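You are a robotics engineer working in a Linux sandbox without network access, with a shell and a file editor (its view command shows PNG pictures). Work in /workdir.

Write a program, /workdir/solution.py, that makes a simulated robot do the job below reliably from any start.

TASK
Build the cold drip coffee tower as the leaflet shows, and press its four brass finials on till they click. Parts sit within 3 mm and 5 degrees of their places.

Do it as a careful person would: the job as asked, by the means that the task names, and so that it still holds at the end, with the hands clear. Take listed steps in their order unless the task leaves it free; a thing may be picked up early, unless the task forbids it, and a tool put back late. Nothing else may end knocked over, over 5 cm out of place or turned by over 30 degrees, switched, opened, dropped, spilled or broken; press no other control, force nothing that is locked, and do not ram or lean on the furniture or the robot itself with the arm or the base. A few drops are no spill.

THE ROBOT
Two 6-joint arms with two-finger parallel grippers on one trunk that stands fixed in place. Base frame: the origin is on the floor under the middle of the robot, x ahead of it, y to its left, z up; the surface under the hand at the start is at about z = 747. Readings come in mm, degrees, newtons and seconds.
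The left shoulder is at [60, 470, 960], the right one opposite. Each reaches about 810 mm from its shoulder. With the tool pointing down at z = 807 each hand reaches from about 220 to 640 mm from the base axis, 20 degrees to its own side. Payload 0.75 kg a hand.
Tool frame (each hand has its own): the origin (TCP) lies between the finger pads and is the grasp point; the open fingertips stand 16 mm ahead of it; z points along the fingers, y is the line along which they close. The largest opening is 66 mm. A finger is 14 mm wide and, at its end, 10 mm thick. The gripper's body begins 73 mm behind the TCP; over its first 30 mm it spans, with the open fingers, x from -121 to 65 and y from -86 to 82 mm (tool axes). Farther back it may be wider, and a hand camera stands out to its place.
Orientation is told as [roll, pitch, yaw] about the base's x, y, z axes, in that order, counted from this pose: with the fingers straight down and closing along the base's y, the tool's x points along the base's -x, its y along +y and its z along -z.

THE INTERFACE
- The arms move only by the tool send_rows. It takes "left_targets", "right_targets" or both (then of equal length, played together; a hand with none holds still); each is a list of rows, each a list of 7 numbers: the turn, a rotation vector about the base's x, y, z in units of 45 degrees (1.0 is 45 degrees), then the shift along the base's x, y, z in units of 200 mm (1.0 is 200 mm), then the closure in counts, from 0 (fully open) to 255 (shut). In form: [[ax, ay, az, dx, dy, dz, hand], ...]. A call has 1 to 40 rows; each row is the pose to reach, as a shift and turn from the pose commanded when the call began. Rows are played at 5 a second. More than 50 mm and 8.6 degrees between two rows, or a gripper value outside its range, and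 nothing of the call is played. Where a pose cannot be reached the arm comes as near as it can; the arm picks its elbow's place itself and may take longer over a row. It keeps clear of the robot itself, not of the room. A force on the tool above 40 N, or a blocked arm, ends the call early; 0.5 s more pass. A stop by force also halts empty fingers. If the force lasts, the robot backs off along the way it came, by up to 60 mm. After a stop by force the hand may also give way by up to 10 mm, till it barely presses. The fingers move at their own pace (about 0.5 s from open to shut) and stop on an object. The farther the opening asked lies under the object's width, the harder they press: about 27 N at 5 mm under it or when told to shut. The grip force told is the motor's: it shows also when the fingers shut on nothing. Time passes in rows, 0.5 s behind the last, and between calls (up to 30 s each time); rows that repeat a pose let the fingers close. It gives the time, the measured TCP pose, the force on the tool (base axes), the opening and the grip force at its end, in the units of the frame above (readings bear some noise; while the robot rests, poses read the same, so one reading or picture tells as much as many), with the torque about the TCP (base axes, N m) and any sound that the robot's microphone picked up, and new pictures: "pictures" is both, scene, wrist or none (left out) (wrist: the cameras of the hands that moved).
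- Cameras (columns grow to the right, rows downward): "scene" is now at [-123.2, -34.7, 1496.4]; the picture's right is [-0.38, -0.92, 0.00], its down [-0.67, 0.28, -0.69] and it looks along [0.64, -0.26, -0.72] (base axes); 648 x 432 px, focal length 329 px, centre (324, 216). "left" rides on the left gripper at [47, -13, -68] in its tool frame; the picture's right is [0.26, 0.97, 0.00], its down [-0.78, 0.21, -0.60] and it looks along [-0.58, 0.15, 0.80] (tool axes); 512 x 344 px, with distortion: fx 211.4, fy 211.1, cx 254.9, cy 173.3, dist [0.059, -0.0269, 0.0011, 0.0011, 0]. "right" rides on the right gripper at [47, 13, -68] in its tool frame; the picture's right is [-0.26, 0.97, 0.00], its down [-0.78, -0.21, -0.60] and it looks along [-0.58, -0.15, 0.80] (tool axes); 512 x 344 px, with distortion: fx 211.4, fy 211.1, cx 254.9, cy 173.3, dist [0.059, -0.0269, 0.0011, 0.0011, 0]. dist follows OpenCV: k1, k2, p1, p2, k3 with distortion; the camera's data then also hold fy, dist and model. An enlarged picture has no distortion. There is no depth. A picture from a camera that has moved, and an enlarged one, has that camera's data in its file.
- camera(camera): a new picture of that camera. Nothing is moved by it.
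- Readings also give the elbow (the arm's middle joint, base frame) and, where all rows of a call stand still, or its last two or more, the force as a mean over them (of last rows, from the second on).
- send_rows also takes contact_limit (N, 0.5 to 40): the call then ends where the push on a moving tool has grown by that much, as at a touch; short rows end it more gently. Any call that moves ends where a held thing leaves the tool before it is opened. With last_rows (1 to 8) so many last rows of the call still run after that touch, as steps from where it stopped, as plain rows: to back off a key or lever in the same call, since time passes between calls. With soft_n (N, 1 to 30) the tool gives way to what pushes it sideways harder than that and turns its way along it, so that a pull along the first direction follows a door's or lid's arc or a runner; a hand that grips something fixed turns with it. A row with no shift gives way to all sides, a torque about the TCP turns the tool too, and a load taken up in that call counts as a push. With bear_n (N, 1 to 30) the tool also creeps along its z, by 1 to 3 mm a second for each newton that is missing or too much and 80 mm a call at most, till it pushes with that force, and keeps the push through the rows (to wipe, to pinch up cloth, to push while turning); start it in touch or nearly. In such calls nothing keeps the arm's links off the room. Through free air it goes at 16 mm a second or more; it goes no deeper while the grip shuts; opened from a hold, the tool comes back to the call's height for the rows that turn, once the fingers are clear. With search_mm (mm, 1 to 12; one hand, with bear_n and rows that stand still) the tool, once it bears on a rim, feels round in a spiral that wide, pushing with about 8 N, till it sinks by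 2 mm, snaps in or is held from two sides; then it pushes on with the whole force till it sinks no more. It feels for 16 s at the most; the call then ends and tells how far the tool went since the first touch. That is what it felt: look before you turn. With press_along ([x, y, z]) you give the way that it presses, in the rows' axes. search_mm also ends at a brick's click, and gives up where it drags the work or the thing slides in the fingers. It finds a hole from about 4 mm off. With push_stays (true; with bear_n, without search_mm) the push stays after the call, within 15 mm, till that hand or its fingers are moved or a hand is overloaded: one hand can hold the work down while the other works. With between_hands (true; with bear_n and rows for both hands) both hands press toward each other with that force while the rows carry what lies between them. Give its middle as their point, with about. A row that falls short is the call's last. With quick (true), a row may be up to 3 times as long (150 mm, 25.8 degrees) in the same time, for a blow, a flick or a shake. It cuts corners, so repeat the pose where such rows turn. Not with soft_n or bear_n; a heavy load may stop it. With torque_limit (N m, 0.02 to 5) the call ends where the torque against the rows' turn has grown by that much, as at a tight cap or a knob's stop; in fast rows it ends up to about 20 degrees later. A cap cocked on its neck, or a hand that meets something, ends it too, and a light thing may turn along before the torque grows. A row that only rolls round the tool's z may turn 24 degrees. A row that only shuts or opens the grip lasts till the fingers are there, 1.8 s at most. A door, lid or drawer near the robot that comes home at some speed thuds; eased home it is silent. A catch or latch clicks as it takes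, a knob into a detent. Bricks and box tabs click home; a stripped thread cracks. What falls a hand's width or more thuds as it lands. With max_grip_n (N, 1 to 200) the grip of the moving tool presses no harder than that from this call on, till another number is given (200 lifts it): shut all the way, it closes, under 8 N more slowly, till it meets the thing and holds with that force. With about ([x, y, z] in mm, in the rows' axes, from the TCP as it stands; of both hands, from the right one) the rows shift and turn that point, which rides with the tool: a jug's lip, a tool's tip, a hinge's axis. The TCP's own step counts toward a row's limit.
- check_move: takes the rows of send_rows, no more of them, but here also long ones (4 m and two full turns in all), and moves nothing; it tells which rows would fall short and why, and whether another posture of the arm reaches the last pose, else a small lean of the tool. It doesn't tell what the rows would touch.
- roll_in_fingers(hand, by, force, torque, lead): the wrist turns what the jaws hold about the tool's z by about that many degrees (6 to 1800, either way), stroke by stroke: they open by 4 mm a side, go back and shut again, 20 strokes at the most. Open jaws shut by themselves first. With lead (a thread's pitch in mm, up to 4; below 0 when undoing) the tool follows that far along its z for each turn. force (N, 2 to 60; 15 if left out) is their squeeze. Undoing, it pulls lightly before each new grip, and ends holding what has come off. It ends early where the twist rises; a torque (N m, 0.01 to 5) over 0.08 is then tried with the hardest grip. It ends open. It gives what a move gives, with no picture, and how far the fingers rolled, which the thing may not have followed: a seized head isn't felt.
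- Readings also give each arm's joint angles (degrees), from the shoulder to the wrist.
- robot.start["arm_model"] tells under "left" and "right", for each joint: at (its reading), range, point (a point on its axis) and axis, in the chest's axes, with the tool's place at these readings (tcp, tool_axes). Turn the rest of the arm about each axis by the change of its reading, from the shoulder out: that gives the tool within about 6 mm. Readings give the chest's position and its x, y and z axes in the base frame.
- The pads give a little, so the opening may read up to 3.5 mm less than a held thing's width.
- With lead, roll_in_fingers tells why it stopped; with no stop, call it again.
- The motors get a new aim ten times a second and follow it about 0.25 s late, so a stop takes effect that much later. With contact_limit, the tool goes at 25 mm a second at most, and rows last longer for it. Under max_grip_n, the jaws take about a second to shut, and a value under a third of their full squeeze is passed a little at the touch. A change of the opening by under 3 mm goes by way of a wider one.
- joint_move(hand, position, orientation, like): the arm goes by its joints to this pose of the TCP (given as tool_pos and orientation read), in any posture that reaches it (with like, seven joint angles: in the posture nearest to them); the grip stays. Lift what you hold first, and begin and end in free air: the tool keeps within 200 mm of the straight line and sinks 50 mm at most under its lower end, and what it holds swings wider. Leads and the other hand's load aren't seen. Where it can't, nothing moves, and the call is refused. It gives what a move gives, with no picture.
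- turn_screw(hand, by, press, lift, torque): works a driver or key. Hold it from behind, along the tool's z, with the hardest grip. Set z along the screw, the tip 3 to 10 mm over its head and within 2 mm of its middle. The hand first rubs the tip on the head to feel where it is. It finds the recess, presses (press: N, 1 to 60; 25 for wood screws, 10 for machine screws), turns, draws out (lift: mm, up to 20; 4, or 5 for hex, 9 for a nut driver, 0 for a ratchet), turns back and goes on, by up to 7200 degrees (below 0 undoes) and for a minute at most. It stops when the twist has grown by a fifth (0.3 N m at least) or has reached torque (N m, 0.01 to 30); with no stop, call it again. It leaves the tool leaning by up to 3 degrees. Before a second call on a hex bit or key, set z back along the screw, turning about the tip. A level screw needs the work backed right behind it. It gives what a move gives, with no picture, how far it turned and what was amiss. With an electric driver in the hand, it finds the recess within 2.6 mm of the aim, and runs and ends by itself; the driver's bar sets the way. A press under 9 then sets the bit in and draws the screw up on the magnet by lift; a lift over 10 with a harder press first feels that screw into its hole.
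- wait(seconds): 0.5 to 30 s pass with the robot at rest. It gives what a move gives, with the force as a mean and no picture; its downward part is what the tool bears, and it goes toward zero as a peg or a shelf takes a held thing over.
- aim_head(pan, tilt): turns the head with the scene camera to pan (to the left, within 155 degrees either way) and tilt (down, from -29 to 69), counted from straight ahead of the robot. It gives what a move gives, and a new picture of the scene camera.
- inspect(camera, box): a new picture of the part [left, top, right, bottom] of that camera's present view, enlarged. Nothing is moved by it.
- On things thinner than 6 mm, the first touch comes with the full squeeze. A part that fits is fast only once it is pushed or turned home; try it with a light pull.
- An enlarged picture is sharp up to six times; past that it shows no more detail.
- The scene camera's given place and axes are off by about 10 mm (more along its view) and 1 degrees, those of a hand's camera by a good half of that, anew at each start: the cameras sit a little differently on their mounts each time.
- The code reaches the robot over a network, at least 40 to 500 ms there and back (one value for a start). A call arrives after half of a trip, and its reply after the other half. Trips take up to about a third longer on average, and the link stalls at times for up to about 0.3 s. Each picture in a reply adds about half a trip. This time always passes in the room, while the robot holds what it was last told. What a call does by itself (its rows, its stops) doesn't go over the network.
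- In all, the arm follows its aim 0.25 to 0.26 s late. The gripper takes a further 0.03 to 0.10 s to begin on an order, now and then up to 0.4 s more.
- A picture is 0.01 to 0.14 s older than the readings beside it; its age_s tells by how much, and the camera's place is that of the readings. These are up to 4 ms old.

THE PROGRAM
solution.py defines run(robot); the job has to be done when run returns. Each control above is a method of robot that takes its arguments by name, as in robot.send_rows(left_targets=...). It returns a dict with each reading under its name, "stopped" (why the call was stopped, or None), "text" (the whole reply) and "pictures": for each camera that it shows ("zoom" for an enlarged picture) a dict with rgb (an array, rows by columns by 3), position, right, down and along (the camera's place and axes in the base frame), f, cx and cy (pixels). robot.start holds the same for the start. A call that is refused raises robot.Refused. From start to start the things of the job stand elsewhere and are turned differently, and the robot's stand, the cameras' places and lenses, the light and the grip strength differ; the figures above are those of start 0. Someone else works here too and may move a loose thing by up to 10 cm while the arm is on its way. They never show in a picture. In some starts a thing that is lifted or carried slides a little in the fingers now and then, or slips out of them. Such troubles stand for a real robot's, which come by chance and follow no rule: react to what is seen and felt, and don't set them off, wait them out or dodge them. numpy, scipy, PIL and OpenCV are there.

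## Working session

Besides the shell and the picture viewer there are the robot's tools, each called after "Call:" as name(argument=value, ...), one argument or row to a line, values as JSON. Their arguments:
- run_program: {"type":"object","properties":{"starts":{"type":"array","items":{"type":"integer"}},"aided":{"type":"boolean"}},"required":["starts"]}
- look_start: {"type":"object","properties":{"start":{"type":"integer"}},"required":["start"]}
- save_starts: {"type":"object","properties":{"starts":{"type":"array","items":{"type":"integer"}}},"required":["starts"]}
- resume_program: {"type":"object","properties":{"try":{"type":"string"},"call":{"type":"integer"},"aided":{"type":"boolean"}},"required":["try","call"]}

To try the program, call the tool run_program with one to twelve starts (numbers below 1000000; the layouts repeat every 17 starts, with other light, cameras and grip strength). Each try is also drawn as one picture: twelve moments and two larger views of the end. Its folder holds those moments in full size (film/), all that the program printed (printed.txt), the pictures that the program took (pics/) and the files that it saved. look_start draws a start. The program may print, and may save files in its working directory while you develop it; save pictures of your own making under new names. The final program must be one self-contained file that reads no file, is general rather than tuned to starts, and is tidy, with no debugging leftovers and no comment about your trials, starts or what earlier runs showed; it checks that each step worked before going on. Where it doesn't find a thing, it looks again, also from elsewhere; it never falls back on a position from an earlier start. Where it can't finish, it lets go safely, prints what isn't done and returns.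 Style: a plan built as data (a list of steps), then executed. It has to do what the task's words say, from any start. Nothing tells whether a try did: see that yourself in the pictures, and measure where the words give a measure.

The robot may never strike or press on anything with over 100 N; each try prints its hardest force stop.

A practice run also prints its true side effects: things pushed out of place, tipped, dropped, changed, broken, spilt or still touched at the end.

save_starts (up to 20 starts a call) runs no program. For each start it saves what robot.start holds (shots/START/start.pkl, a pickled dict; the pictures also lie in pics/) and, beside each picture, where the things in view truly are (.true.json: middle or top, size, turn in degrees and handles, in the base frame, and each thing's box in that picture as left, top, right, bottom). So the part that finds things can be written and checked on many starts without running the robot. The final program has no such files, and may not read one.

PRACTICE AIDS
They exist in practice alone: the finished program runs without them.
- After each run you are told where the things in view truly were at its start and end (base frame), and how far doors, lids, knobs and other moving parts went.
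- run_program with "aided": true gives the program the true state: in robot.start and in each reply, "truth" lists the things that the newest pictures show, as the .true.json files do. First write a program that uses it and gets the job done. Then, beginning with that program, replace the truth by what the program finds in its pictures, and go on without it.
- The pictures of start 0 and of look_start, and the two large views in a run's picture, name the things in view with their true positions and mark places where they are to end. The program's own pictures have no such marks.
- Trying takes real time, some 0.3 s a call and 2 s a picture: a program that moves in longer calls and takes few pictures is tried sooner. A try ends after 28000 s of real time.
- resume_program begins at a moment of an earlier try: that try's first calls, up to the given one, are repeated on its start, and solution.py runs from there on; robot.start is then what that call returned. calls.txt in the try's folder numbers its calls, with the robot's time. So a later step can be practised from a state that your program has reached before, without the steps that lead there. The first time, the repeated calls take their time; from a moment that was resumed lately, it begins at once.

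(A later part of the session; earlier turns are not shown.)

```bash
cd /workdir; cat src/10_maths.py src/20_shapes.py src/30_view.py
```

```text
"""Builds the cold drip coffee tower with two soft arms, guided by the head and hand cameras.

Lengths are in mm and angles in degrees. Poses are 4 x 4 matrices.
"""
import contextlib
import copy
import functools
import itertools
from collections import namedtuple

import cv2
import numpy as np
from scipy.spatial import ConvexHull
from scipy.spatial.distance import cdist
from scipy.spatial.transform import Rotation

TABLE = 747.0
HANDS = ("left", "right")
X, Y, Z = np.eye(3)
RANDOM = np.random.default_rng(0)


# ---------------------------------------------------------------- poses

def rotation(vector):
    return cv2.Rodrigues(np.radians(np.asarray(vector, float)))[0]


def turn_of(matrix):
    return np.degrees(Rotation.from_matrix(matrix[:3, :3]).as_rotvec())


def pose(position=(0, 0, 0), turn=(0, 0, 0)):
    """The pose at a position, turned by a rotation vector or a matrix."""
    result = np.eye(4)
    result[:3, :3] = turn if np.ndim(turn) == 2 else rotation(turn)
    result[:3, 3] = position
    return result


def inverse(frame):
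    return pose(-frame[:3, 3] @ frame[:3, :3], frame[:3, :3].T)


def carry(frame, points):
    return np.asarray(points, float) @ frame[:3, :3].T + frame[:3, 3]


def shifted(frame, shift):
    return pose(frame[:3, 3] + shift, frame[:3, :3])


def difference(goal, frame):
    """Shift and rotation vector, in outer axes, that take a frame to a goal."""
    return np.r_[goal[:3, 3] - frame[:3, 3], turn_of(goal[:3, :3] @ frame[:3, :3].T)]


def moved(frame, step):
    return pose(frame[:3, 3] + step[:3], rotation(step[3:]) @ frame[:3, :3])


def dot(first, second):
    return np.einsum("...i,...i", first, second)


def length(vectors):
    return np.sqrt(dot(vectors, vectors))


def unit(vectors):
    return vectors / np.maximum(length(vectors), 1e-9)[..., None]


def bearing(vector):
    return np.degrees(np.arctan2(vector[1], vector[0]))


def lean_of(frame):
    return np.degrees(np.arccos(np.clip(frame[2, 2], -1, 1)))


def grid(*axes):
    return np.stack(np.meshgrid(*axes, indexing="ij"), -1).reshape(-1, len(axes))


# ---------------------------------------------------------------- shapes

# The colour of each material, facing up and facing sideways, counted from the table's colour:
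# brightness, red over green and green over blue, all logarithmic.
COLOURS = {
    "unknown": [(0.1, 0.12, -0.03), (0.1, 0.12, -0.03)],
    "table": [(0.0, 0.0, 0.0), (0.0, 0.0, 0.0)],
    "walnut": [(-0.08, 0.41, 0.07), (-0.75, 0.36, 0.12)],
    "beech": [(0.10, 0.38, 0.23), (-0.26, 0.43, 0.33)],
    "pine": [(0.45, 0.25, 0.13), (0.0, 0.25, 0.14)],
    "brass": [(0.19, 0.34, 0.58), (-0.40, 0.41, 0.65)],
    "glass": [(0.30, 0.06, -0.05), (0.32, 0.05, -0.06)],
    "band": [(-0.45, -0.33, 0.19), (-0.47, -0.33, 0.19)],
    "blue": [(0.10, -0.05, -0.17), (0.15, -0.05, -0.16)],
    "white": [(0.66, 0.16, -0.04), (0.30, 0.15, -0.03)],
    "red": [(-0.15, 0.82, -0.04), (-0.75, 0.90, 0.07)],
    "black": [(-0.75, 0.15, -0.06), (-0.90, 0.15, -0.06)],
}
MATERIALS = list(COLOURS)
PALETTE = np.array(list(COLOURS.values()))


class Turned:
    """A solid of revolution, from its outline as (radius, height) points with the solid on the left."""

    def __init__(self, material, *outline, at=(0, 0)):
        self.material = MATERIALS.index(material)
        self.at = np.array([*at, 0.0])
        self.outline = np.array(outline, float)
        self.r, self.z = self.outline[:-1].T
        self.dr, dz = np.diff(self.outline, axis=0).T
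        self.dz = np.where(dz == 0, 0.01, dz)
        self.facing = -self.dr / np.hypot(self.dr, self.dz)
        self.radius, self.top = self.outline.max(0)
        self.bottom = self.outline[:, 1].min()
        self.corners = self.at + grid((-self.radius, self.radius), (-self.radius, self.radius), (self.bottom, self.top))

    def hit(self, eye, rays):
        """How far each ray goes to the surface, and how much the surface faces up there."""
        eye = eye - self.at
        slope = self.dr / self.dz
        radius = self.r + slope * (eye[2] - self.z)
        growth = slope * rays[:, 2:]
        a = (rays[:, :2] ** 2).sum(1)[:, None] - growth ** 2
        b = (rays[:, :2] @ eye[:2])[:, None] - radius * growth
        square = b * b - a * (eye[:2] @ eye[:2] - radius ** 2)
        root = np.sqrt(np.maximum(square, 0))
        reach = (np.stack([-root, root]) - b) / np.where(a == 0, 1e-9, a)
        share = (eye[2] + reach * rays[:, 2:] - self.z) / self.dz
        reach = np.where((square > 0) & (share >= 0) & (share <= 1) & (reach > 0), reach, np.inf).min(0)
        return reach.min(1), self.facing[reach.argmin(1)]

    def distance(self, points):
        """Roughly how far points are outside the solid, taken as a stack of cylinders."""
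        radius, height = length(points[:, :2] - self.at[:2])[:, None], points[:, 2:]
        aside, beyond = radius - self.r - np.maximum(self.dr, 0), np.maximum(self.z - height, height - self.z - self.dz)
        return np.where(self.dz > 0.1, np.maximum(aside, beyond), np.inf).min(1)

    def edges(self, eye, step):
        """Points and directions along the rims, and along the outline as seen from the eye."""
        eye = eye - self.at
        facing = np.arctan2(eye[1], eye[0])
        for radius, height in self.outline[self.outline[:, 0] > 0]:
            angle = facing + np.linspace(0, 2 * np.pi, int(np.clip(6.3 * radius / step, 8, 48)), endpoint=False)
            out = np.stack([np.cos(angle), np.sin(angle), 0 * angle], 1)
            yield self.at + radius * out + height * Z, np.cross(Z, out)
        for r, z, dr, dz in zip(self.r, self.z, self.dr, self.dz):
            cosine = (r + dr / dz * (eye[2] - z)) / (length(eye[:2]) + 1e-9)
            if abs(cosine) < 1 and dz > 0.4 * step:
                for angle in facing + np.arccos(cosine) * np.array([1, -1]):
                    out = np.array([np.cos(angle), np.sin(angle), 0])
                    yield line(self.at + r * out + z * Z, self.at + (r + dr) * out + (z + dz) * Z, step)


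class Hull:
    """A convex solid, from its corners; round holes (x, y, radius) may pass through it along z."""

    def __init__(self, material, corners, holes=(), lines=()):
        self.material = MATERIALS.index(material)
        self.corners = np.array(corners, float)
        self.planes = np.unique(ConvexHull(self.corners).equations.round(6), axis=0)
        self.holes = holes
        self.lines = np.array(lines, float)

    def hit(self, eye, rays):
        rate = rays @ self.planes[:, :3].T
        reach = -(self.planes[:, :3] @ eye + self.planes[:, 3]) / np.where(rate == 0, 1e-9, rate)
        entries = np.where(rate < 0, reach, -np.inf)
        entry = np.maximum(entries.max(1), 0)
        solid = (entry > 0) & (entry < np.where(rate >= 0, reach, np.inf).min(1))
        for x, y, radius in self.holes:
            solid &= length(eye[:2] + entry[:, None] * rays[:, :2] - (x, y)) > radius
        return np.where(solid, entry, np.inf), self.planes[entries.argmax(1), 2]

    def distance(self, points):
        gaps = (points @ self.planes[:, :3].T + self.planes[:, 3]).max(1)
        for x, y, radius in self.holes:
            gaps = np.maximum(gaps, radius - length(points[:, :2] - (x, y)))
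        return gaps

    def edges(self, eye, step):
        return [line(start, end, step) for start, end in self.lines]


def line(start, end, step):
    count = int(np.clip(length(end - start) / step, 1, 20))
    share = (np.arange(count) + 0.7) / (count + 0.4)
    return start + share[:, None] * (end - start), np.tile(unit(end - start), (count, 1))


def block(material, xs, ys, zs, holes=(), plain=False):
    corners = grid(xs, ys, zs)
    lines = [(a, b) for a, b in itertools.combinations(corners, 2) if (a != b).sum() == 1 and not plain]
    return Hull(material, corners, holes, lines)


def board(material, half, bottom, top, bevel, holes=()):
    """A square board with a bevel round its top."""
    rings = [np.array([(x, y, z) for x, y in ((r, r), (-r, r), (-r, -r), (r, -r))])
             for r, z in ((half, bottom), (half, top - bevel), (half - bevel, top))]
    lines = [pair for ring in rings[:2] for pair in zip(ring, np.roll(ring, 1, 0))] + list(zip(*rings[:2]))
    return Hull(material, np.vstack(rings), holes, lines)


@functools.lru_cache(maxsize=64)
def fingers(opening):
    """Both fingers in the tool's frame; their sharpest edges are drawn."""
    solids = []
    for side in (-1, 1):
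        tip_1, tip_2, tip_3, tip_4, low_1, low_2, bend_1, bend_2, *rear = (np.array([
            (8.6, 0.1, 16), (-1.4, 0.1, 16), (8.6, 1.2, 16), (-1.4, 1.2, 16), (-23, 6, -45), (-23, 20, -45),
            (16.8, 4.1, -25), (16.8, 19.5, -25), (30, 6, -48), (30, 22, -48), (-25, 8, -73), (-25, 22, -73),
            (30, 8, -73), (30, 22, -73)]) + Y * opening / 2) * (1, side, 1)
        solids += [Hull("black", [tip_1, tip_2, tip_3, tip_4, low_1, low_2, bend_1, bend_2],
                        lines=[(tip_1, tip_2), (tip_2, low_1), (tip_3, bend_2), (tip_1, bend_1)]),
                   Hull("black", [low_1, low_2, bend_1, bend_2, *rear])]
    return solids


def housing(hand):
    """The gripper behind its fingers: the rail, the wrist, the camera in use and the bracket opposite."""
    aside = -13 if hand == "left" else 13
    return [block("black", *sides, plain=True) for sides in (
        ((-20, 20), (-86, 86), (-100, -73)), ((-35, 35), (-45, 45), (-215, -100)),
        ((30, 65), (aside - 12, aside + 12), (-95, -73)), ((-121, -20), (-25, 25), (-125, -73)))]


def pin(bottom, top, at=(0, 0)):
    return Turned("brass", (3.6, bottom), (3.6, top - 0.8), (2.9, top), (0, top), at=at)


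def pillar(height, top):
    return [Turned("beech", (0, 0), (8.5, 0), (8.5, height - 8), (9.5, height - 8), (9.5, height), (0, height)),
            pin(height, top)]


PINS = [(48, 48), (-48, 48), (-48, -48), (48, -48)]
BASE_TOP, LONG, SHORT, PLATE = 20.3, 106.0, 66.0, 10.0
SHAPES = {
    "base": [board("walnut", 75, 4, BASE_TOP, 2), block("black", (-73, 73), (-73, 73), (0, 4), plain=True),
             Turned("brass", (35, BASE_TOP), (35, 24.3), (31.3, 24.3), (31.3, BASE_TOP)),
             *[pin(BASE_TOP, 36.2, at) for at in PINS]],
    "plate": [block("walnut", (-63, 63), (-63, 63), (0, PLATE), [(0, 0, 22.7)] + [(*at, 4.8) for at in PINS]),
              Turned("walnut", (22.7, PLATE), (22.7, 0)),
              *[Turned("black", (4.8, PLATE), (4.8, 0), at=at) for at in PINS]],
    "long pillar": pillar(LONG, 132),
    "short pillar": pillar(SHORT, 85),
    "carafe": [Turned("glass", (0, 0), (29, 0), (29, 33)), Turned("band", (29.2, 33), (29.2, 42.3)),
               Turned("glass", (29, 42.3), (29, 48), (22, 56), (22, 65), (0, 65))],
    "chamber": [Turned("glass", (0, 0), (5, 0), (5, 12), (22, 18.8), (22, 74)),
                Turned("brass", (22, 44.5), (28, 44.5), (28, 55.9), (22, 55.9))],
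    "filter": [Turned("white", (0, 0), (18, 0), (18, 4.7), (2.4, 4.7), (2.4, 33.3), (6.3, 33.3), (6.3, 47), (0, 47))],
    "jar": [Turned("blue", (21.6, 32), (29, 32), (29, 92), (0, 92)),
            Turned("brass", (0, 0), (2.6, 0), (4.6, 20), (21.6, 20), (21.6, 32))],
    "lid": [Turned("walnut", (0, 0), (25, 0), (25, 7), (29, 7), (29, 13), (11, 13), (11, 26), (5, 26)),
            Turned("black", (5, 26), (3.5, 24), (3.5, 0))],
    "needle": [Turned("brass", (0, 0), (2.5, 0), (2.5, 94.5)),
               Turned("red", (0, 94.5), (8.5, 94.5), (8.5, 107.6), (0, 107.6))],
    "finial": [Turned("brass", (0, 0), (8.7, 0), (8.7, 10), (8.1, 14), (6.5, 17.3), (3.8, 19.9), (0, 20.9))],
    "rack": [block("pine", (-100, 100), (-45, 45), (0, 10))],
    "stand": [block("pine", (-131, 38), (-36, 36), (0, 60), [(-92, 0, 23), (0, 0, 23)]),
              *[Turned("beech", (23, 60), (23, 0), at=(x, 0)) for x in (-92, 0)],
              block("pine", (38, 80), (-18, 18), (0, 39), [(62, 0, 3)])],
    "rails": [block("pine", (low, low + 10), (-155, 155), (0, 14), plain=True) for low in (-40, 30)],
    "leaflet": [Hull("white", [(x, y, z) for x in (-212, 212) for y, z in ((0, 0), (135, 265), (150, 0))],
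                     lines=[((-212, 0, 0), (212, 0, 0)), *[((x, 0, 0), (x, 90, 177)) for x in (-212, 212)]])],
}

# The parts that are laid out on a holder, each with its place there.
LAID_OUT = {
    "rails": [("plate", (0, -80, 14)), ("plate", (0, 80, 14))],
    "rack": [(kind, (x, y, 10)) for kind, y in (("long pillar", 26), ("short pillar", -26))
             for x in (-75, -25, 25, 75)],
    "stand": [("jar", (0, 0, 26)), ("needle", (62, 0, 5))],
}


# ---------------------------------------------------------------- pictures

Outline = namedtuple("Outline", "points pixels normals contrast")
Placed = namedtuple("Placed", "solids pose")
Sight = namedtuple("Sight", "view frame scene")
CONTRAST_WEIGHTS = np.array([0.5, 1.0, 1.0])


def log_colours(rgb):
    logs = np.log(rgb + np.float32(12))
    return np.stack([logs.mean(-1), logs[..., 0] - logs[..., 1], logs[..., 1] - logs[..., 2]], -1)


def sample(image, pixels):
    flat = pixels.reshape(len(pixels), -1, 2).astype(np.float32)
    values = cv2.remap(image, flat, None, cv2.INTER_LINEAR, borderMode=cv2.BORDER_REPLICATE)
    return values.reshape(pixels.shape[:-1] + image.shape[2:])


def cast(scene, eye, rays):
    """Distance, owner and expected colour of what each ray meets first."""
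    depth = np.where(rays[:, 2] < 0, (TABLE - eye[2]) / np.minimum(rays[:, 2], -1e-6), 1e6)
    ground = eye + depth[:, None] * rays
    on_table = (abs(ground[:, 0] - 520) < 270) & (abs(ground[:, 1]) < 700)
    material, facing, owner = on_table.astype(int), np.ones(len(rays)), np.full(len(rays), -1)
    for number, (solids, frame) in enumerate(scene):
        local_eye, local_rays = carry(inverse(frame), eye), rays @ frame[:3, :3]
        for solid in solids:
            middle = solid.corners.mean(0)
            towards = middle - local_eye
            near = towards @ towards - (local_rays @ towards) ** 2 < length(solid.corners - middle).max() ** 2
            if near.any():
                reach, up = solid.hit(local_eye, local_rays[near])
                first = reach < depth[near]
                which = np.flatnonzero(near)[first]
                depth[which] = reach[first]
                facing[which] = up[first] * frame[2, 2] + 0.7 * np.sqrt(abs(1 - up[first] ** 2)) * length(frame[2, :2])
                material[which], owner[which] = solid.material, number
    facing = np.maximum(facing, 0)[:, None]
    return depth, owner, PALETTE[material, 0] * facing + PALETTE[material, 1] * (1 - facing)


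class View:
    """A picture with its lens, and the pose (right, down, along) that the robot gave for it."""

    def __init__(self, camera, picture):
        self.camera = camera
        self.given = pose(picture["position"], Rotation.from_matrix(
            np.transpose([picture["right"], picture["down"], picture["along"]])).as_matrix())
        self.focal = np.array([picture["f"], picture.get("fy", picture["f"])])
        self.centre = np.array([picture["cx"], picture["cy"]]) - 0.5
        self.distortion = picture.get("dist")
        self.rgb = cv2.GaussianBlur(picture["rgb"].astype(np.float32), (0, 0), 0.6)
        self.size = np.array(self.rgb.shape[1::-1])
        self.blurred = {}

    def project(self, frame, points):
        return self.pixels(*carry(inverse(frame), points).T)

    def pixels(self, right, down, ahead):
        """Where points show that are given in the camera's own axes."""
        x, y = (values / np.maximum(ahead, 1e-3) for values in (right, down))
        if self.distortion is not None:
            k1, k2, p1, p2 = self.distortion[:4]
            square = np.minimum(x * x + y * y, 2.6)
            scale = 1 + k1 * square + k2 * square ** 2 + 2 * (p1 * np.clip(y, -2, 2) + p2 * np.clip(x, -2, 2))
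            x, y = x * scale + p2 * square, y * scale + p1 * square
        return np.stack([x * self.focal[0] + self.centre[0], y * self.focal[1] + self.centre[1]], -1)

    def shows(self, pixels, margin=3):
        inside = (pixels > margin) & (pixels < self.size - 1 - margin)
        return inside[..., 0] & inside[..., 1]

    def colours(self, blur):
        if blur not in self.blurred:
            self.blurred[blur] = cv2.GaussianBlur(log_colours(self.rgb), (0, 0), blur)
        return self.blurred[blur]

    def outlines(self, frame, scene, numbers, spacing=5.0):
        """For some things of a scene: the edges that should show, with the change of colour across each."""
        eye, parts = frame[:3, 3], []
        for number in numbers:
            solids, place = scene[number]
            step = spacing * length(place[:3, 3] - eye) / self.focal[0]
            for solid in solids:
                for points, directions in solid.edges(carry(inverse(place), eye), step):
                    parts.append((carry(place, points), directions @ place[:3, :3].T, np.full(len(points), number)))
        if not parts:
            return {}
        points, directions, owners = map(np.concatenate, zip(*parts))
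        pixels = self.project(frame, points)
        inside = self.shows(pixels) & ((points - eye) @ frame[:3, 2] > 15)
        points, directions, owners, pixels = points[inside], directions[inside], owners[inside], pixels[inside]
        distance, rays = length(points - eye), unit(points - eye)
        across = unit(np.cross(rays, directions)) * 1.2 / self.focal[0]
        normals = unit(self.project(frame, points + 0.01 * directions) - pixels)[:, ::-1] * (1, -1)
        aside = self.project(frame, eye + 100 * (rays + across)) - pixels
        normals *= np.sign((normals * aside).sum(1))[:, None]
        depth, owner, colour = (values.reshape(2, len(points), *values.shape[1:]) for values in
                                cast(scene, eye, unit(np.vstack([rays - across, rays + across]))))
        pixel = distance / self.focal[0]
        slack = np.where(owner == owners, 1.5 + 3 * pixel + np.sqrt(40 * pixel) * (owner[0] != owner[1]), 1 + 3 * pixel)
        contrast = colour[1] - colour[0]
        good = ((depth > distance - slack).all(0) & (owner == owners).any(0)
                & (length(contrast * CONTRAST_WEIGHTS) > 0.1))
        found = {number: good & (owners == number) for number in numbers}
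        return {number: Outline(points[mine], pixels[mine], normals[mine], contrast[mine])
                for number, mine in found.items() if mine.sum() >= 5}

    def agreement(self, outline, pixels, blur):
        """From 0 to 1: how well the picture shows an outline at each of several placings (pixels) of it."""
        colours, aside = self.colours(blur), outline.normals * 1.5 * blur
        change = (sample(colours, pixels + aside) - sample(colours, pixels - aside)) * CONTRAST_WEIGHTS
        return (likeness(change, outline.contrast * CONTRAST_WEIGHTS) * self.shows(pixels, 0)).mean(-1)

    def edge_offsets(self, outline, reach):
        """How far along its normal each edge of an outline truly lies, and how sure that is."""
        steps = np.arange(-reach - 2, reach + 2.1, 0.5)
        across = outline.pixels[:, None] + outline.normals[:, None] * steps[:, None]
        along = (outline.normals[:, ::-1] * (1, -1))[:, None]
        profile = sum(sample(self.rgb, across + k * along) for k in (-1, 0, 1)) / 3
        slope = length(profile[:, 4:-2] - profile[:, 2:-4])
        colours = log_colours(profile)
        change = (colours[:, 7:-1] - colours[:, 1:-7]) * CONTRAST_WEIGHTS
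        peak = (slope[:, 1:-1] >= slope[:, 2:]) & (slope[:, 1:-1] > slope[:, :-2])
        merit = peak * np.maximum(likeness(change, (outline.contrast * CONTRAST_WEIGHTS)[:, None]), 0)
        steps = steps[4:-4]
        rows, best = np.arange(len(merit)), (merit * np.exp(-(steps / reach) ** 2)).argmax(1)
        before, at, after = (slope[rows, best + k] for k in range(3))
        fraction = np.clip((before - after) / np.minimum(before - 2 * at + after, -1e-6), -1, 1)
        return steps[best] + 0.25 * fraction, merit[rows, best]


def likeness(change, expected):
    """Near 1 where a change of colour points the expected way and is at least half as large."""
    along = dot(change, expected) / length(expected)
    return np.clip(along / (0.5 * length(expected)), -0.3, 1) * np.abs(along) / (length(change) + 1e-6)
```

```bash
cd /workdir; cat src/35_arm.py src/40_belief.py src/45_find.py
```

```text
# ---------------------------------------------------------------- the arms' geometry

SHOULDERS = {"left": np.array([60.0, 470, 960]), "right": np.array([60.0, -470, 960])}
JOINT_AXES = np.array([Z, Y, Y, X, Y, X])
LINKS = np.array([(0, 0, 0), (59.55, 0, 300), (200, 0, 0), (100, 0, 0), (70, 0, 0), (129.7, 0, 0)])
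JOINT_RANGE = np.array([(-167, 167), (-97, 69.5), (21, 171), (-75, 75), (-97, 118), (-170, 170)])
TOOL_DOWN = np.diag([-1.0, 1, -1])
FLANGE = rotation(-90 * Y) @ TOOL_DOWN
UPPER_ARM, FOREARM, WRIST_TO_TOOL = length(LINKS[1]), 300.0, 199.7
ELBOW_OFFSET = np.degrees(np.arctan2(LINKS[1, 0], LINKS[1, 2]))


def linkage(hand, joints):
    """The tool's pose, and each joint's place and axis."""
    turn, place, places, axes = np.eye(3), SHOULDERS[hand], [], []
    for axis, angle, link in zip(JOINT_AXES, joints - (0, 0, 90, 0, 0, 0), LINKS):
        turn = turn @ rotation(axis * angle)
        places.append(place)
        axes.append(turn @ axis)
        place = place + turn @ link
    return pose(place, turn @ FLANGE), np.array(places), np.array(axes)


def jacobian(hand, joints):
    """The tool's shift and turn for each degree of each joint."""
    tool, places, axes = linkage(hand, joints)
    return np.hstack([np.radians(np.cross(axes, tool[:3, 3] - places)), axes]).T


def joints_for(hand, tool):
    """The elbow-up joint angles for a pose of the tool, or None if it is out of reach."""
    wrist = carry(tool, -WRIST_TO_TOOL * Z) - SHOULDERS[hand]
    span = length(wrist)
    if not 100 < span < UPPER_ARM + FOREARM:
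        return None
    lift = np.degrees(np.arccos((UPPER_ARM ** 2 + span ** 2 - FOREARM ** 2) / (2 * UPPER_ARM * span)))
    bend = np.degrees(np.arccos((UPPER_ARM ** 2 + FOREARM ** 2 - span ** 2) / (2 * UPPER_ARM * FOREARM)))
    waist, elbow = bearing(wrist), 180 - bend + ELBOW_OFFSET
    shoulder = 90 - bearing((length(wrist[:2]), wrist[2])) - lift - ELBOW_OFFSET
    rest = (rotation(waist * Z) @ rotation((shoulder + elbow - 90) * Y)).T @ tool[:3, :3] @ FLANGE.T
    side = 1 if rest[2, 0] < 0 else -1
    return np.array([waist, shoulder, elbow, bearing(side * np.array([-rest[2, 0], rest[1, 0]])),
                     side * np.degrees(np.arccos(np.clip(rest[0, 0], -1, 1))),
                     bearing(side * np.array([rest[0, 2], rest[0, 1]]))])


def attitude(heading, tilt):
    """The tool leaning out from straight down toward a heading, with its fingers closing level."""
    return rotation(heading * Z) @ rotation(-tilt * Y) @ TOOL_DOWN


# ---------------------------------------------------------------- what is believed about the world

class Belief:
    """One joint Gaussian over the small corrections of all cameras, arms and things."""

    def __init__(self):
        self.mean, self.covariance = np.zeros(0), np.zeros((0, 0))

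    def add(self, spread):
        own = len(self.mean) + np.arange(len(spread))
        self.mean, self.covariance = np.pad(self.mean, (0, len(own))), np.pad(self.covariance, (0, len(own)))
        self.loosen(own, spread)
        return own

    def loosen(self, own, spread):
        self.covariance[own, own] += np.square(spread)

    def fade(self, own, share, spread):
        """Keeps only a share of what is known about some corrections, whose natural spread is given."""
        self.mean[own] *= share
        self.covariance[own] *= share
        self.covariance[:, own] *= share
        self.loosen(own, np.sqrt(1 - share ** 2) * np.asarray(spread))

    def freeze(self, own):
        """Takes some corrections as exactly known."""
        rows = self.covariance[own]
        self.covariance -= rows.T @ np.linalg.solve(rows[:, own], rows)

    def slopes(self, body, other):
        """How the pose of a body, as seen from another and in its own axes, changes with the corrections."""
        def relative(values):
            return inverse(other.pose(values)) @ body.pose(values)

        back, slopes = inverse(relative(self.mean)), np.zeros((6, len(self.mean)))
        for index in set(body.corrections) | set(other.corrections):
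            values = self.mean.copy()
            values[index] += 1e-3
            change = back @ relative(values)
            slopes[:, index] = np.r_[change[:3, 3], np.degrees(change[[2, 0, 1], [1, 2, 0]])] / 1e-3
        return slopes

    def learn(self, slopes, spread, information, pull):
        gain = self.covariance @ slopes.T @ np.linalg.inv(np.eye(6) + information @ spread)
        self.mean = self.mean + gain @ pull
        self.covariance = self.covariance - gain @ information @ slopes @ self.covariance
        self.covariance = (self.covariance + self.covariance.T) / 2


class Body:
    """Something whose pose, counted from a parent (or the room), is known up to a small correction."""

    def __init__(self, belief, local, spread, parent=None):
        self.belief, self.local, self.parent = belief, local, parent
        self.own = belief.add(spread)

    @property
    def corrections(self):
        return [*self.own, *(self.parent.corrections if self.parent else ())]

    def pose(self, values=None):
        values = self.belief.mean if values is None else values
        local = self.local @ pose(*values[self.own].reshape(2, 3))
        return self.parent.pose(values) @ local if self.parent else local

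    def put(self, frame, spread, parent=None):
        """Forgets where it was; it is now at a pose, and rides with a parent."""
        self.belief.fade(self.own, 0, spread)
        self.local, self.parent = inverse(parent.pose()) @ frame if parent else frame, parent

    def loosen(self, frame, spread):
        """It may have shifted along and turned about the axes of a frame."""
        local = inverse(self.pose()) @ frame
        axes = local[:3, :3].T
        motions = np.block([[axes, 0 * axes], [np.radians(np.cross(local[:3, 3], axes)), axes]]).T * spread
        self.belief.covariance[np.ix_(self.own, self.own)] += motions @ motions.T

    def assume(self, frame, spread):
        """Takes it as known that it is at a pose, relative to its parent."""
        slopes, gap = np.eye(len(self.belief.mean))[self.own], inverse(self.pose()) @ frame
        information = np.diag(np.square(spread) ** -1.0)
        self.belief.learn(slopes, slopes @ self.belief.covariance @ slopes.T, information,
                          information @ np.r_[gap[:3, 3], turn_of(gap)])


class Thing(Body):
    def __init__(self, belief, kind, local, spread, parent=None):
        super().__init__(belief, local, spread, parent)
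        self.kind, self.solids = kind, SHAPES[kind]


def displaced(view, frame, place, points, offsets):
    """The pixels of a thing's points for each of some small shifts and turns in its own axes."""
    local, relative = carry(inverse(place), points), inverse(frame) @ place
    shifts, turns = [axis + 0 * local for axis in (X, Y, Z)], [np.radians(np.cross(axis, local)) for axis in (X, Y, Z)]
    motions, starts = np.array(shifts + turns), carry(relative, local).T
    return view.pixels(*(start + offsets @ (motions @ axis) for start, axis in zip(starts, relative[:3, :3])))


def pixel_slopes(view, frame, place, outline):
    return np.moveaxis(displaced(view, frame, place, outline.points, np.eye(6) / 100) - outline.pixels, 0, -1) * 100


def rough_match(view, frame, place, outline, spread):
    """The most likely offset of a thing, by drawing offsets within their spread from coarse to fine."""
    outline = Outline(*(values[::1 + len(values) // 70] for values in outline))
    slopes, root = pixel_slopes(view, frame, place, outline), np.linalg.cholesky(spread)
    _, gains, axes = np.linalg.svd(slopes.reshape(-1, 6) @ root / np.sqrt(len(slopes)), full_matrices=False)
    if gains[0] < 0.8:
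        return np.zeros(6)
    best, width = np.zeros((1, 6)), np.full(6, 1.5)
    for blur in [blur for blur in (8, 4, 2, 1) if blur == 1 or blur < gains[0] / 2]:
        for _ in range(2):
            count = int(np.clip(60 * np.prod(np.maximum(gains * width / blur, 1)), 150, 3000))
            draws = np.vstack([best, best[RANDOM.integers(len(best), size=count)]
                               + RANDOM.normal(size=(count, 6)) * width * (gains > 0.3 * blur)])
            pixels = displaced(view, frame, place, outline.points, draws @ axes @ root.T)
            merit = view.agreement(outline, pixels, blur) - 0.006 * (draws ** 2).sum(1)
            best, width = draws[np.argsort(-merit)[:12]], np.minimum(width, 1.3 * blur / gains)
    return root @ axes.T @ best[0]


def match(sight, number, spread, rough):
    """Fits one thing of a scene to a picture. Gives the quality, information and pull, or None if it is hidden."""
    view, frame, scene, offset = sight.view, sight.frame, list(sight.scene), np.zeros(6)
    solids, start = scene[number]
    for reach in (None, 3.5, 2.0) if rough else (3.5, 2.0):
        place = start @ pose(*offset.reshape(2, 3))
        scene[number] = Placed(solids, place)
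        outline = view.outlines(frame, scene, [number]).get(number)
        if outline is None or len(outline.points) < 8:
            return None
        if reach is None:
            offset = rough_match(view, frame, place, outline, spread)
            continue
        slopes = np.einsum("nk,nki->ni", outline.normals, pixel_slopes(view, frame, place, outline))
        gaps, sureness = view.edge_offsets(outline, reach)
        noise = np.hypot(0.35, 0.12 * view.focal[0] / length(outline.points - frame[:3, 3]))
        gaps, misfit = gaps + slopes @ offset, gaps
        for tolerance in (reach, 0.5 * reach, 0.3 * reach):
            weights = sureness / (1 + (misfit / np.maximum(tolerance, noise)) ** 2) ** 2
            weights = weights / noise ** 2 * min(1.0, 40 / len(weights))
            information, pull = slopes.T @ (slopes * weights[:, None]), slopes.T @ (weights * gaps)
            offset = spread @ np.linalg.solve(np.eye(6) + information @ spread, pull)
            misfit = gaps - slopes @ offset
    return (sureness * np.exp(-0.5 * (misfit / (0.4 + noise)) ** 2)).mean(), information, pull


# ---------------------------------------------------------------- finding things

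TABLE_HUE = np.array([-0.14, 0.10])
Find = namedtuple("Find", "merit pose shown", defaults=[1.0])


def set_at(place, group):
    return [Placed(solids, place @ local) for solids, local in group]


def corners_of(group):
    return np.vstack([carry(frame, solid.corners) for solids, frame in group for solid in solids])


def scan(sight, group, place, offsets, blur):
    """How well a picture shows a group of things at each offset from a place."""
    view, frame, scene = sight
    numbers = range(len(scene), len(scene) + len(group))
    outlines = view.outlines(frame, scene + set_at(place, group), numbers, 3 + 2 * blur)
    if not outlines:
        return np.zeros(len(offsets))
    outline = Outline(*(np.concatenate(values) for values in zip(*outlines.values())))
    outline = Outline(*(values[::1 + int(len(values) * blur / 250)] for values in outline))
    local = (offsets.reshape(-1, 3) @ place[:3, :3]).reshape(-1, 6)
    return view.agreement(outline, displaced(view, frame, place, outline.points, local), blur)


def hue_fit(sight, group, place):
    """How well the colours inside a group's outline suit it, and the share of it that shows."""
    (view, frame, scene), corners, group = sight, corners_of(group), set_at(place, group)
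    points = carry(place, RANDOM.uniform(corners.min(0), corners.max(0), (300, 3)))
    rays, pixels = unit(points - frame[:3, 3]), view.project(frame, points)
    _, owner, colour = cast(scene + group, frame[:3, 3], rays)
    shown = (owner >= len(scene)) & view.shows(pixels)
    if not shown.any():
        return 0.0, 0.0
    misfit = length(sample(view.colours(1), pixels[shown])[:, 1:] - TABLE_HUE - colour[shown, 1:])
    allowed = 0.06 + 0.25 * length(colour[shown, 1:])
    return np.exp(-0.5 * (misfit / allowed) ** 2).mean(), shown.sum() / (cast(group, frame[:3, 3], rays)[1] >= 0).sum()


def coarseness(sight, group, point):
    """The size of a group, and the blur in pixels and the step in mm that suit a search for it near a point."""
    size, pixel = length(corners_of(group[:1])[:, :2]).max(), length(sight.frame[:3, 3] - point) / sight.view.focal[0]
    blur = int(np.clip(2 ** np.round(np.log2(size / pixel / 15)), 2, 4))
    return size, blur, 1.5 * blur * pixel


def polish(sight, group, place, turning):
    """Shifts a group, and turns it if that matters, till it suits a picture best."""
    size, blur, step = coarseness(sight, group, place[:3, 3])
    for level in (blur, blur / 2, blur / 4, 1):
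        span = np.linspace(-1, 1, 7) * step * level / blur
        near = grid(span, span, [0], [0], [0], 1.5 * np.degrees(span / size) if turning else [0])
        merits = scan(sight, group, place, near, max(level, 1))
        place = moved(place, near[merits.argmax()])
    fit, shown = hue_fit(sight, group, place)
    return Find(merits.max() * np.sqrt(fit * min(1, 1.5 * shown)), place, shown)


def search(sight, group, area, yaws, level=TABLE, count=8):
    """The best places for a group on a level, within an area (x from, x to, y from, y to) and among some yaws."""
    centre = np.array([np.mean(area[:2]), np.mean(area[2:]), level])
    size, blur, step = coarseness(sight, group, centre)
    widths = np.subtract(area[1::2], area[::2])
    counts = np.ceil(widths / length(sight.frame[:3, 3] - centre) * 7)
    cell, gap, finds = widths / counts, min(size, 40), []
    offsets = grid(*(np.arange(-width / 2, width / 2, step) for width in cell), *[[0]] * 4)
    for corner, yaw in itertools.product(grid(*map(np.arange, counts)), yaws):
        place = pose([*(area[::2] + (corner + 0.5) * cell), level], yaw * Z)
        merits = scan(sight._replace(scene=[]), group, place, offsets, blur)
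        for _ in range(5):
            best = merits.argmax()
            finds.append(Find(merits[best], shifted(place, offsets[best, :3])))
            merits[length(offsets - offsets[best]) < gap] = -1
    return distinct([polish(sight, group, find.pose, len(yaws) > 1) for find in distinct(finds, gap)[:count]], gap)


def distinct(finds, gap):
    kept = []
    for find in sorted(finds, key=lambda find: -find.merit)[:200]:
        if all(length(find.pose[:3, 3] - other.pose[:3, 3]) > gap or find.pose[0, :2] @ other.pose[0, :2] < 0
               for other in kept):
            kept.append(find)
    return kept


def stitched(overview, tiles, boxes):
    """One picture from four enlarged quarters, each brought to the brightness of the overview."""
    parts = [tile["rgb"] * np.float32(overview["rgb"][top:bottom, left:right].mean() / tile["rgb"].mean())
             for tile, (left, top, right, bottom) in zip(tiles, boxes)]
    return {**tiles[0], "rgb": np.vstack([np.hstack(parts[:2]), np.hstack(parts[2:])])}
```

```bash
cd /workdir; cat src/50_hand.py src/60_world.py src/65_survey.py
```

```text
# ---------------------------------------------------------------- moving a hand

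ARM_SPREAD = [1.0, 0.4, 0.4, 2.8, 2.0, 3.0, 5.0, 4.0, 2.0]
WOBBLE = [0.35, 0.35, 0.35, 0.08, 0.08, 0.08]
STIFFNESS = np.radians([55.0, 110, 210, 10, 37, 10])
SAG = np.array([0, -1.2, -0.55, 0, -0.1, 0])
FRICTION = np.array([0.11, 1.0, 0.36, 0.12, 0.17, 0.12])
FINE_STRIDE, FULL_OPENING, PAD_X = 8.0, 66.0, 3.5


class Setback(Exception):
    """A step did not go as planned."""


class Hand:
    """An arm as the belief sees it (joint offsets, a shifted shoulder, a local wobble), and how to steer it."""

    def __init__(self, name, world):
        self.name, self.world, self.belief = name, world, world.belief
        self.own = self.belief.add(ARM_SPREAD + WOBBLE)
        self.corrections = list(self.own)
        self.joints = None
        self.read(world.robot.start)
        self.command = linkage(name, self.joints)[0]
        self.closure, self.held, self.grip, self.housing = 0, None, None, housing(name)
        self.sag, self.friction, self.ways = SAG, FRICTION, np.zeros(6)

    def read(self, reply):
        joints = np.array(reply[self.name + "_joint angles"])[[0, 1, 3, 4, 5, 6]]
        joints = joints * ((-1, 1, 1, -1, 1, -1) if self.name == "left" else 1)
        turn = Rotation.from_euler("xyz", reply[self.name + "_orientation"], degrees=True).as_matrix() @ TOOL_DOWN
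        gap = difference(pose(reply[self.name + "_tool_pos"], turn), linkage(self.name, joints)[0])
        slopes = jacobian(self.name, joints)
        joints = joints + np.linalg.solve(slopes.T @ slopes + 0.3 * np.eye(6), slopes.T @ gap)
        if self.joints is not None:
            self.belief.fade(self.own[9:], np.exp(-length(joints - self.joints) / 25), WOBBLE)
        self.joints, self.opening = joints, reply[self.name + "_grip_width"]
        self.force = np.array(reply[self.name + "_contact_force"])

    @property
    def solids(self):
        return fingers(self.opening) + self.housing

    def pose(self, values=None, joints=None):
        values = (self.belief.mean if values is None else values)[self.own]
        tool = linkage(self.name, (self.joints if joints is None else joints) + values[:6])[0]
        return shifted(tool, values[6:9]) @ pose(values[9:12], values[12:])

    def joints_at(self, tool):
        """What the joints read when the tool truly has a pose; None if it can't have it."""
        values = self.belief.mean[self.own]
        joints = joints_for(self.name, shifted(tool @ inverse(pose(values[9:12], values[12:])), -values[6:9]))
        return None if joints is None else joints - values[:6]

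    def load(self, joints):
        """The share of their usual sag and friction that the joints have in a posture."""
        reach = length((linkage(self.name, joints)[1][4] - SHOULDERS[self.name])[:2])
        return np.array([1, 0.1 + reach / 470, 1, 1, 1, 1])

    def aim(self, joints, ways=0):
        """The joint command that ends at some joints, for joints going backward (-1), nowhere (0) or forward (1)."""
        return joints + (self.sag + self.friction * ways) * self.load(joints)

    def send(self, commands, stride=FINE_STRIDE, **options):
        """Plays joint commands in rows no longer than a stride; long rows scatter, so the last ones are held."""
        poses = [self.command]
        for command in commands:
            last, step = poses[-1], difference(linkage(self.name, command)[0], poses[-1])
            count = int(max(length(step[:3]) / stride, length(step[3:]) / 8)) + 1
            poses += [moved(last, step * (row + 1) / count) for row in range(count)]
        poses += poses[-1:] * 3
        for first in range(1, len(poses), 40):
            steps = [difference(goal, self.command) for goal in poses[first:first + 40]]
            reply = self.play(steps, **options)
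            self.command = moved(self.command, steps[-1])
            if reply["stopped"]:
                self.command = linkage(self.name, self.aim(self.joints))[0]
                raise Setback(f"the {self.name} arm was stopped: {reply['stopped']}")
        return reply

    def play(self, steps, **options):
        rows = [[*(step[3:] / 45).tolist(), *(step[:3] / 200).tolist(), self.closure] for step in steps]
        return self.world.call("send_rows", **{self.name + "_targets": rows}, **options)

    def follow(self, path, stride=FINE_STRIDE, free=True):
        """Goes through postures; in free air it learns the joints' sag and friction from where it ends."""
        path = self.cross_over(path, stride, free)
        leverage, anchor, commands = length(jacobian(self.name, path[-1]).T), self.joints, []
        self.ways = 0.5 * np.sign(self.ways)
        for joints in path:
            moving = abs(joints - anchor) * leverage > 0.25
            self.ways, anchor = np.where(moving, np.sign(joints - anchor), self.ways), np.where(moving, joints, anchor)
            commands.append(self.aim(joints, self.ways))
        self.send(commands, stride)
        if free:
            if length((self.pose(joints=path[-1]) - self.pose())[:3, 3] * (1, 1, 0.6)) > 20 or self.flipped():
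                self.jump(self.joints)
                raise Setback(f"something is in the way of the {self.name} arm")
            miss = np.clip(path[-1] - self.joints, -0.6, 0.6) / self.load(path[-1]) * (abs(self.ways) == 1)
            self.sag = np.clip(self.sag + 0.25 * miss, SAG - 1.2, SAG + 1.2)
            self.friction = np.clip(self.friction + 0.07 * miss * self.ways, 0.6 * FRICTION, 1.6 * FRICTION)

    def cross_over(self, path, stride, free):
        """Rows can't be trusted through the wrist's straight position, so the joints lead there. Gives the rest."""
        pitches = np.array(path)[:, 4] * np.sign(self.joints[4])
        if pitches.min() > 0:
            return path
        crossing, bent = (pitches <= 0).argmax(), np.flatnonzero(abs(pitches) > 6)
        before, after = max(bent[bent < crossing], default=-1), min(bent[bent >= crossing], default=len(path) - 1)
        if before >= 0:
            self.follow(path[:before + 1], stride, free)
        self.jump(path[after])
        return self.cross_over(path[after + 1:], stride, free) if path[after + 1:] else path[-1:]

    def flipped(self):
        """Whether the forearm has rolled over, as it may when the wrist passes through its straight position."""
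        return abs(self.joints[3]) > 100

    def reach(self, tool):
        joints = self.joints_at(tool)
        if joints is None:
            raise Setback(f"the {self.name} arm can't reach that far")
        return joints

    def glide(self, goal, speed=35, free=True):
        """Takes the tool straight to a pose, at a speed in mm a second."""
        start = self.pose()
        step = difference(goal, start)
        count = int(max(length(step[:3]), 4 * length(step[3:])) / speed * 5) + 1
        path = [self.reach(moved(start, step * (row + 1) / count)) for row in range(count)]
        self.follow(path, max(FINE_STRIDE, speed / 4), free)

    def slopes_at(self, point):
        """The shift of a point that rides with the tool, and the tool's turn, for each degree of each joint."""
        slopes = jacobian(self.name, self.joints)
        slopes[:3] += np.cross(np.radians(slopes[3:].T), point - self.pose()[:3, 3]).T
        return slopes

    def settle(self, goal, point=(0, 0, 0), across=0.5, upward=2.0, tries=5, free=True):
        """Nudges the tool till a point that rides with it is where it would be with the tool at a goal.

        The wrist makes up for small reversals of the shoulder and elbow, which their friction would spoil.
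        """
        for _ in range(tries):
            miss = carry(goal, point) - carry(self.pose(), point)
            if length(miss[:2]) < across and abs(miss[2]) < upward and length(difference(goal, self.pose())[3:]) < 1.2:
                return
            step, still = self.reach(goal) - self.joints, np.zeros(6, bool)
            slopes = self.slopes_at(carry(self.pose(), point)) / np.array([0.2, 0.2, upward, 0.8, 0.8, 0.8])[:, None]
            wanted = slopes @ step
            for _ in range(2):
                still |= (step * self.ways < 0) & (abs(step) < (0, 0.5, 0.6, 0, 0, 0))
                trial = np.linalg.lstsq(slopes * ~still, wanted, rcond=None)[0]
                step = trial if length(slopes @ trial - wanted) < 1 else step
            count = int(length(miss) / 5) + 1
            self.follow(list(self.joints + np.linspace(0, step, count + 1)[1:]), free=free)

    def press(self, force, point):
        """Bears straight down at a point that is in touch with something firm, by bending each joint as that needs."""
        drops = -self.slopes_at(point)[2]
        bends = np.degrees(drops) * force / 1000 / STIFFNESS
        self.send([self.aim(self.joints, np.sign(drops) * (abs(drops) > 0.5)) + bends])

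    def relax(self):
        """Lets the arm stay where it is, pushing on nothing."""
        self.ways = 0.4 * np.sign(self.ways)
        self.send([self.aim(self.joints, self.ways)])

    def open_to(self, opening):
        self.closure = int(np.clip(round(255 * (1 - opening / FULL_OPENING)), 0, 255))
        return self.play([np.zeros(6)] * 3)

    def close_on(self, width):
        """Closes slowly till the fingers meet a part of about that width, then squeezes."""
        openings = [*np.arange(self.opening - 4, width - 6, -4), 0, 0, 0]
        rows = [[0] * 6 + [int(255 * (1 - opening / FULL_OPENING))] for opening in openings]
        self.closure = 255
        self.world.call("send_rows", **{self.name + "_targets": rows})

    def take(self, part, grip):
        """From now on a part rides with the tool."""
        self.held, self.grip = part, grip
        part.put(part.pose(), [1.0, 1.0, 0.7, 1.0, 1.0, 1.0], self)

    def doubt_hold(self, share=1.0):
        """What is held may have slid and swung between the pads."""
        self.held.loosen(self.pose() @ pose((PAD_X, 0, 9)), share * np.array([2.0, 0.4, 2.0, 0.8, 2.5, 0.8]))

    def jump(self, joints):
        """Goes by the joints through free air, which also makes the commanded pose known exactly."""
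        command = linkage(self.name, self.aim(joints))[0]
        like = np.insert(joints * ((-1, 1, 1, -1, 1, -1) if self.name == "left" else 1), 2, 0)
        self.world.call("joint_move", hand=self.name, position=command[:3, 3].tolist(), like=like.tolist(),
                        orientation=Rotation.from_matrix(command[:3, :3] @ TOOL_DOWN).as_euler("xyz", True).tolist())
        self.command, self.ways = command, np.zeros(6)


# ---------------------------------------------------------------- the robot in its room

HEAD_SPREAD = [10, 10, 15, 1.2, 1.2, 1.2]
MOUNT_SPREAD = [3.5, 3.5, 8, 0.5, 0.5, 0.5]
ON_TABLE = [25, 25, 0.3, 0.1, 0.1, 5]
IN_GROUP = [1.0, 1.0, 0.2, 0.4, 0.4, 1.5]
SEEN, GLIMPSED = 0.3, 0.21
FOREARM_SHAPE = [Turned("black", (0, -15), (30, -15), (30, FOREARM + 30), (0, FOREARM + 30))]
DECK = [block("black", (-200, 196), (-630, 630), (700, 840), plain=True),
        *[Turned("black", (0, 840), (120, 840), (120, 925), (0, 925), at=at[:2]) for at in SHOULDERS.values()]]


def middle(thing):
    corners = np.vstack([solid.corners for solid in thing.solids])
    return carry(thing.pose(), (corners.min(0) + corners.max(0)) / 2)


def top_of(thing):
    return corners_of([Placed(thing.solids, thing.pose())])[:, 2].max()


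class World:
    """The hands, the cameras and the things on the table, as far as they are known."""

    def __init__(self, robot):
        self.robot, self.belief = robot, Belief()
        self.hands = {name: Hand(name, self) for name in HANDS}
        self.lenses = {name: View(name, picture) for name, picture in robot.start["pictures"].items()}
        self.cameras = {name: Body(self.belief, inverse(hand.pose()) @ self.lenses[name].given, MOUNT_SPREAD, hand)
                        for name, hand in self.hands.items()}
        self.cameras["scene"] = Body(self.belief, self.lenses["scene"].given, HEAD_SPREAD)
        self.things, self.missing, self.failures, self.built, self.clicks = [], [], [], {}, 0

    def call(self, control, **arguments):
        try:
            reply = getattr(self.robot, control)(**arguments)
        except self.robot.Refused as refusal:
            raise Setback(f"{control} was refused: {refusal}") from None
        if "left_tool_pos" in reply:
            for hand in self.hands.values():
                hand.read(reply)
        self.clicks += "click" in reply["text"] or "snap" in reply["text"]
        return reply

    def all_of(self, kind):
        return [thing for thing in self.things if thing.kind == kind]

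    def uses(self, thing):
        """Whether a thing is in the tower."""
        return any(thing in parts for parts in self.built.values())

    def other(self, hand):
        return self.hands["left" if hand.name == "right" else "right"]

    def bodies(self):
        return [*self.things, *self.hands.values()]

    def scene(self, without=()):
        """All bodies but some, followed by the forearms and the deck that the arms stand on."""
        placed = [Placed(body.solids, body.pose()) for body in self.bodies() if body not in without]
        for hand in self.hands.values():
            if hand not in without:
                elbow, _, wrist = linkage(hand.name, hand.joints)[1][2:5]
                along = unit(elbow - wrist)
                across = unit(np.cross(Z, along))
                axes = np.transpose([across, np.cross(along, across), along])
                placed.append(Placed(FOREARM_SHAPE, pose(wrist, axes)))
        return placed + [Placed(DECK, pose())]

    def aim_head(self, pan, tilt):
        picture = self.call("aim_head", pan=pan, tilt=tilt)["pictures"]["scene"]
        self.lenses["scene"] = View("scene", picture)
        self.cameras["scene"].local = self.lenses["scene"].given
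        return picture

    def picture(self, camera, point=None, radius=0):
        """A new view; enlarged round a point, if one is given. None if that point is out of sight."""
        if point is None:
            return View(camera, self.call("camera", camera=camera)["pictures"][camera])
        lens, frame = self.lenses[camera], self.cameras[camera].pose()
        centre, depth = lens.project(frame, point), carry(inverse(frame), point)[2]
        if depth < 20 or not lens.shows(centre):
            return None
        half = np.clip(radius * lens.focal[1] / depth / lens.size[1], 1 / 12, 0.49) * lens.size
        centre = np.clip(centre, half, lens.size - half)
        box = np.round(np.r_[centre - half, centre + half]).astype(int).tolist()
        return View(camera, self.call("inspect", camera=camera, box=box)["pictures"]["zoom"])

    def sight(self, view, without=()):
        """A new view, with where it is taken from and all that is known to be around."""
        return Sight(view, self.cameras[view.camera].pose(), self.scene(without))

    def fit(self, view, body, needed=SEEN, rough=True):
        """Gives the quality with which a view shows a body, or None if it is hidden; learns from a good match."""
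        camera = self.cameras[view.camera]
        frame = camera.pose()
        centres = carry(body.pose(), [solid.corners.mean(0) for solid in body.solids])
        if not view.shows(view.project(frame, centres), -0.4 * view.size[0]).any():
            return None
        slopes = self.belief.slopes(body, camera)
        blur = np.hypot(0.1, 0.15 * length(body.pose()[:3, 3] - frame[:3, 3]) / view.focal[0])
        spread = slopes @ self.belief.covariance @ slopes.T + np.diag(np.square([blur] * 3 + [0.1] * 3))
        result = match(self.sight(view), self.bodies().index(body), spread, rough)
        if result is None:
            return None
        if result[0] > needed:
            self.belief.learn(slopes, spread, *result[1:])
        return result[0]

    def look(self, camera, bodies, needed=SEEN):
        """Takes a picture and fits some bodies to it, in their order. Gives the quality of each that is in sight."""
        view = self.picture(camera)
        qualities = {body: self.fit(view, body, needed) for body in bodies}
        return {body: quality for body, quality in qualities.items() if quality is not None}

    def near(self, point, radius):
        """The things round a point, the most telling ones first."""
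        things = [thing for thing in self.things if thing.kind not in ("leaflet", "rails") and thing not in self.missing
                  and length(middle(thing)[:2] - point[:2]) < radius]
        return sorted(things, key=lambda thing: -length(thing.solids[0].corners[:, :2]).max())

    def calibrate(self, hand):
        """Finds where a hand's camera sits, from its view of the fingers at several openings."""
        camera, shots = self.cameras[hand.name], []
        for opening in (8, 34, FULL_OPENING):
            hand.open_to(opening)
            shots.append((self.picture(hand.name), hand.opening))
        for blur, reach in ((3, 13), (1, 2.5)):
            span = np.linspace(-reach, reach, 15)
            offsets, frame = grid(span, span, 2 * span, [0], [0], [0]), camera.pose()
            merits = np.zeros(len(offsets))
            for view, opening in shots:
                outline = view.outlines(frame, [Placed(fingers(opening), hand.pose())], [0], 10)[0]
                merits += view.agreement(outline, displaced(view, frame, frame, outline.points, -offsets), blur)
            self.belief.mean[camera.own[:3]] += offsets[merits.argmax(), :3]
        camera.put(camera.pose(), [1, 1, 2.5] + MOUNT_SPREAD[3:], hand)
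        for view, hand.opening in shots:
            self.fit(view, hand)


# ---------------------------------------------------------------- the survey of the table

WORKPLACE = (230, 800, -660, 600)
HEAD_AIMS = [(-6, 49), (15, 50), (-25, 50), (-6, 42)]
SQUARE, CROSSWISE, ANY_WAY, ROUND = range(0, 90, 10), range(-125, -54, 7), range(0, 360, 12), [0]

# What to look for: kind, number, the yaws that it may have, and where it may be.
BOARDS = [
    ("base", 1, SQUARE, WORKPLACE),
    ("stand", 1, CROSSWISE, WORKPLACE),
    ("rails", 1, CROSSWISE, WORKPLACE),
    ("rack", 1, CROSSWISE, WORKPLACE),
]
KIT = BOARDS + [
    ("carafe", 1, ROUND, WORKPLACE),
    ("chamber", 1, ROUND, WORKPLACE),
    ("lid", 1, ROUND, WORKPLACE),
    ("filter", 1, ROUND, WORKPLACE),
    ("finial", 4, ROUND, WORKPLACE),
    ("leaflet", 1, range(-120, -59, 5), (580, 820, -150, 450)),
]


def merit_needed(kind):
    """Finials have look-alikes among other brass ware, and the leaflet only matters as an obstacle."""
    return {"finial": 0.62, "leaflet": 0}.get(kind, 0.42)


def around(point, reach):
    """The area of the table round a point."""
    area = np.repeat(point[:2], 2) + reach * np.array([-1, 1, -1, 1])
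    return np.clip(area, (220, 260, -800, -760), (780, 820, 760, 800))


def panorama(world, pan, tilt):
    """A sharp view of the table from the head, put together from four enlargements."""
    overview = world.aim_head(pan, tilt)
    step, (x, y) = round(overview["f"] * 0.24), world.lenses["scene"].size // 2
    boxes = [[int(x + 3 * step * (i - 1)), int(y + 2 * step * (j - 1)), int(x + 3 * step * i), int(y + 2 * step * j)]
             for j in (0, 1) for i in (0, 1)]
    tiles = [world.call("inspect", camera="scene", box=box)["pictures"]["zoom"] for box in boxes]
    return View("scene", stitched(overview, tiles, boxes))


def enter(world, view, kind, place):
    """Adds a thing that was found, with those laid out on it, and fits them to the view."""
    things = [Thing(world.belief, kind, place, ON_TABLE)]
    things += [Thing(world.belief, name, pose(at), IN_GROUP, things[0]) for name, at in LAID_OUT.get(kind, [])]
    world.things += things
    for thing in things[1:] + things[:1]:
        if thing.kind not in ("leaflet", "rails"):
            world.fit(view, thing, rough=False)


def lacking(world, kit=KIT):
    return [entry for entry in kit if len(world.all_of(entry[0])) < entry[1]]


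def take_stock(world, view, area=None):
    """Enters what a view shows of the things that were not found yet."""
    for kind, count, yaws, usual_area in lacking(world):
        group = [Placed(SHAPES[name], pose(at)) for name, at in [(kind, (0, 0, 0))] + LAID_OUT.get(kind, [])]
        for merit, place, _ in search(world.sight(view), group, usual_area if area is None else area, yaws,
                                      count=8 + 3 * count):
            known = [length((thing.pose() - place)[:3, 3]) for thing in world.all_of(kind)]
            if merit > merit_needed(kind) and len(known) < count and min(known, default=np.inf) > 18:
                enter(world, view, kind, place)


def survey(world):
    """Finds the kit from the head, which turns further while a board is lacking."""
    for aim in HEAD_AIMS:
        take_stock(world, panorama(world, *aim))
        if not lacking(world, BOARDS):
            break
    if aim != HEAD_AIMS[0]:
        world.aim_head(*HEAD_AIMS[0])
```

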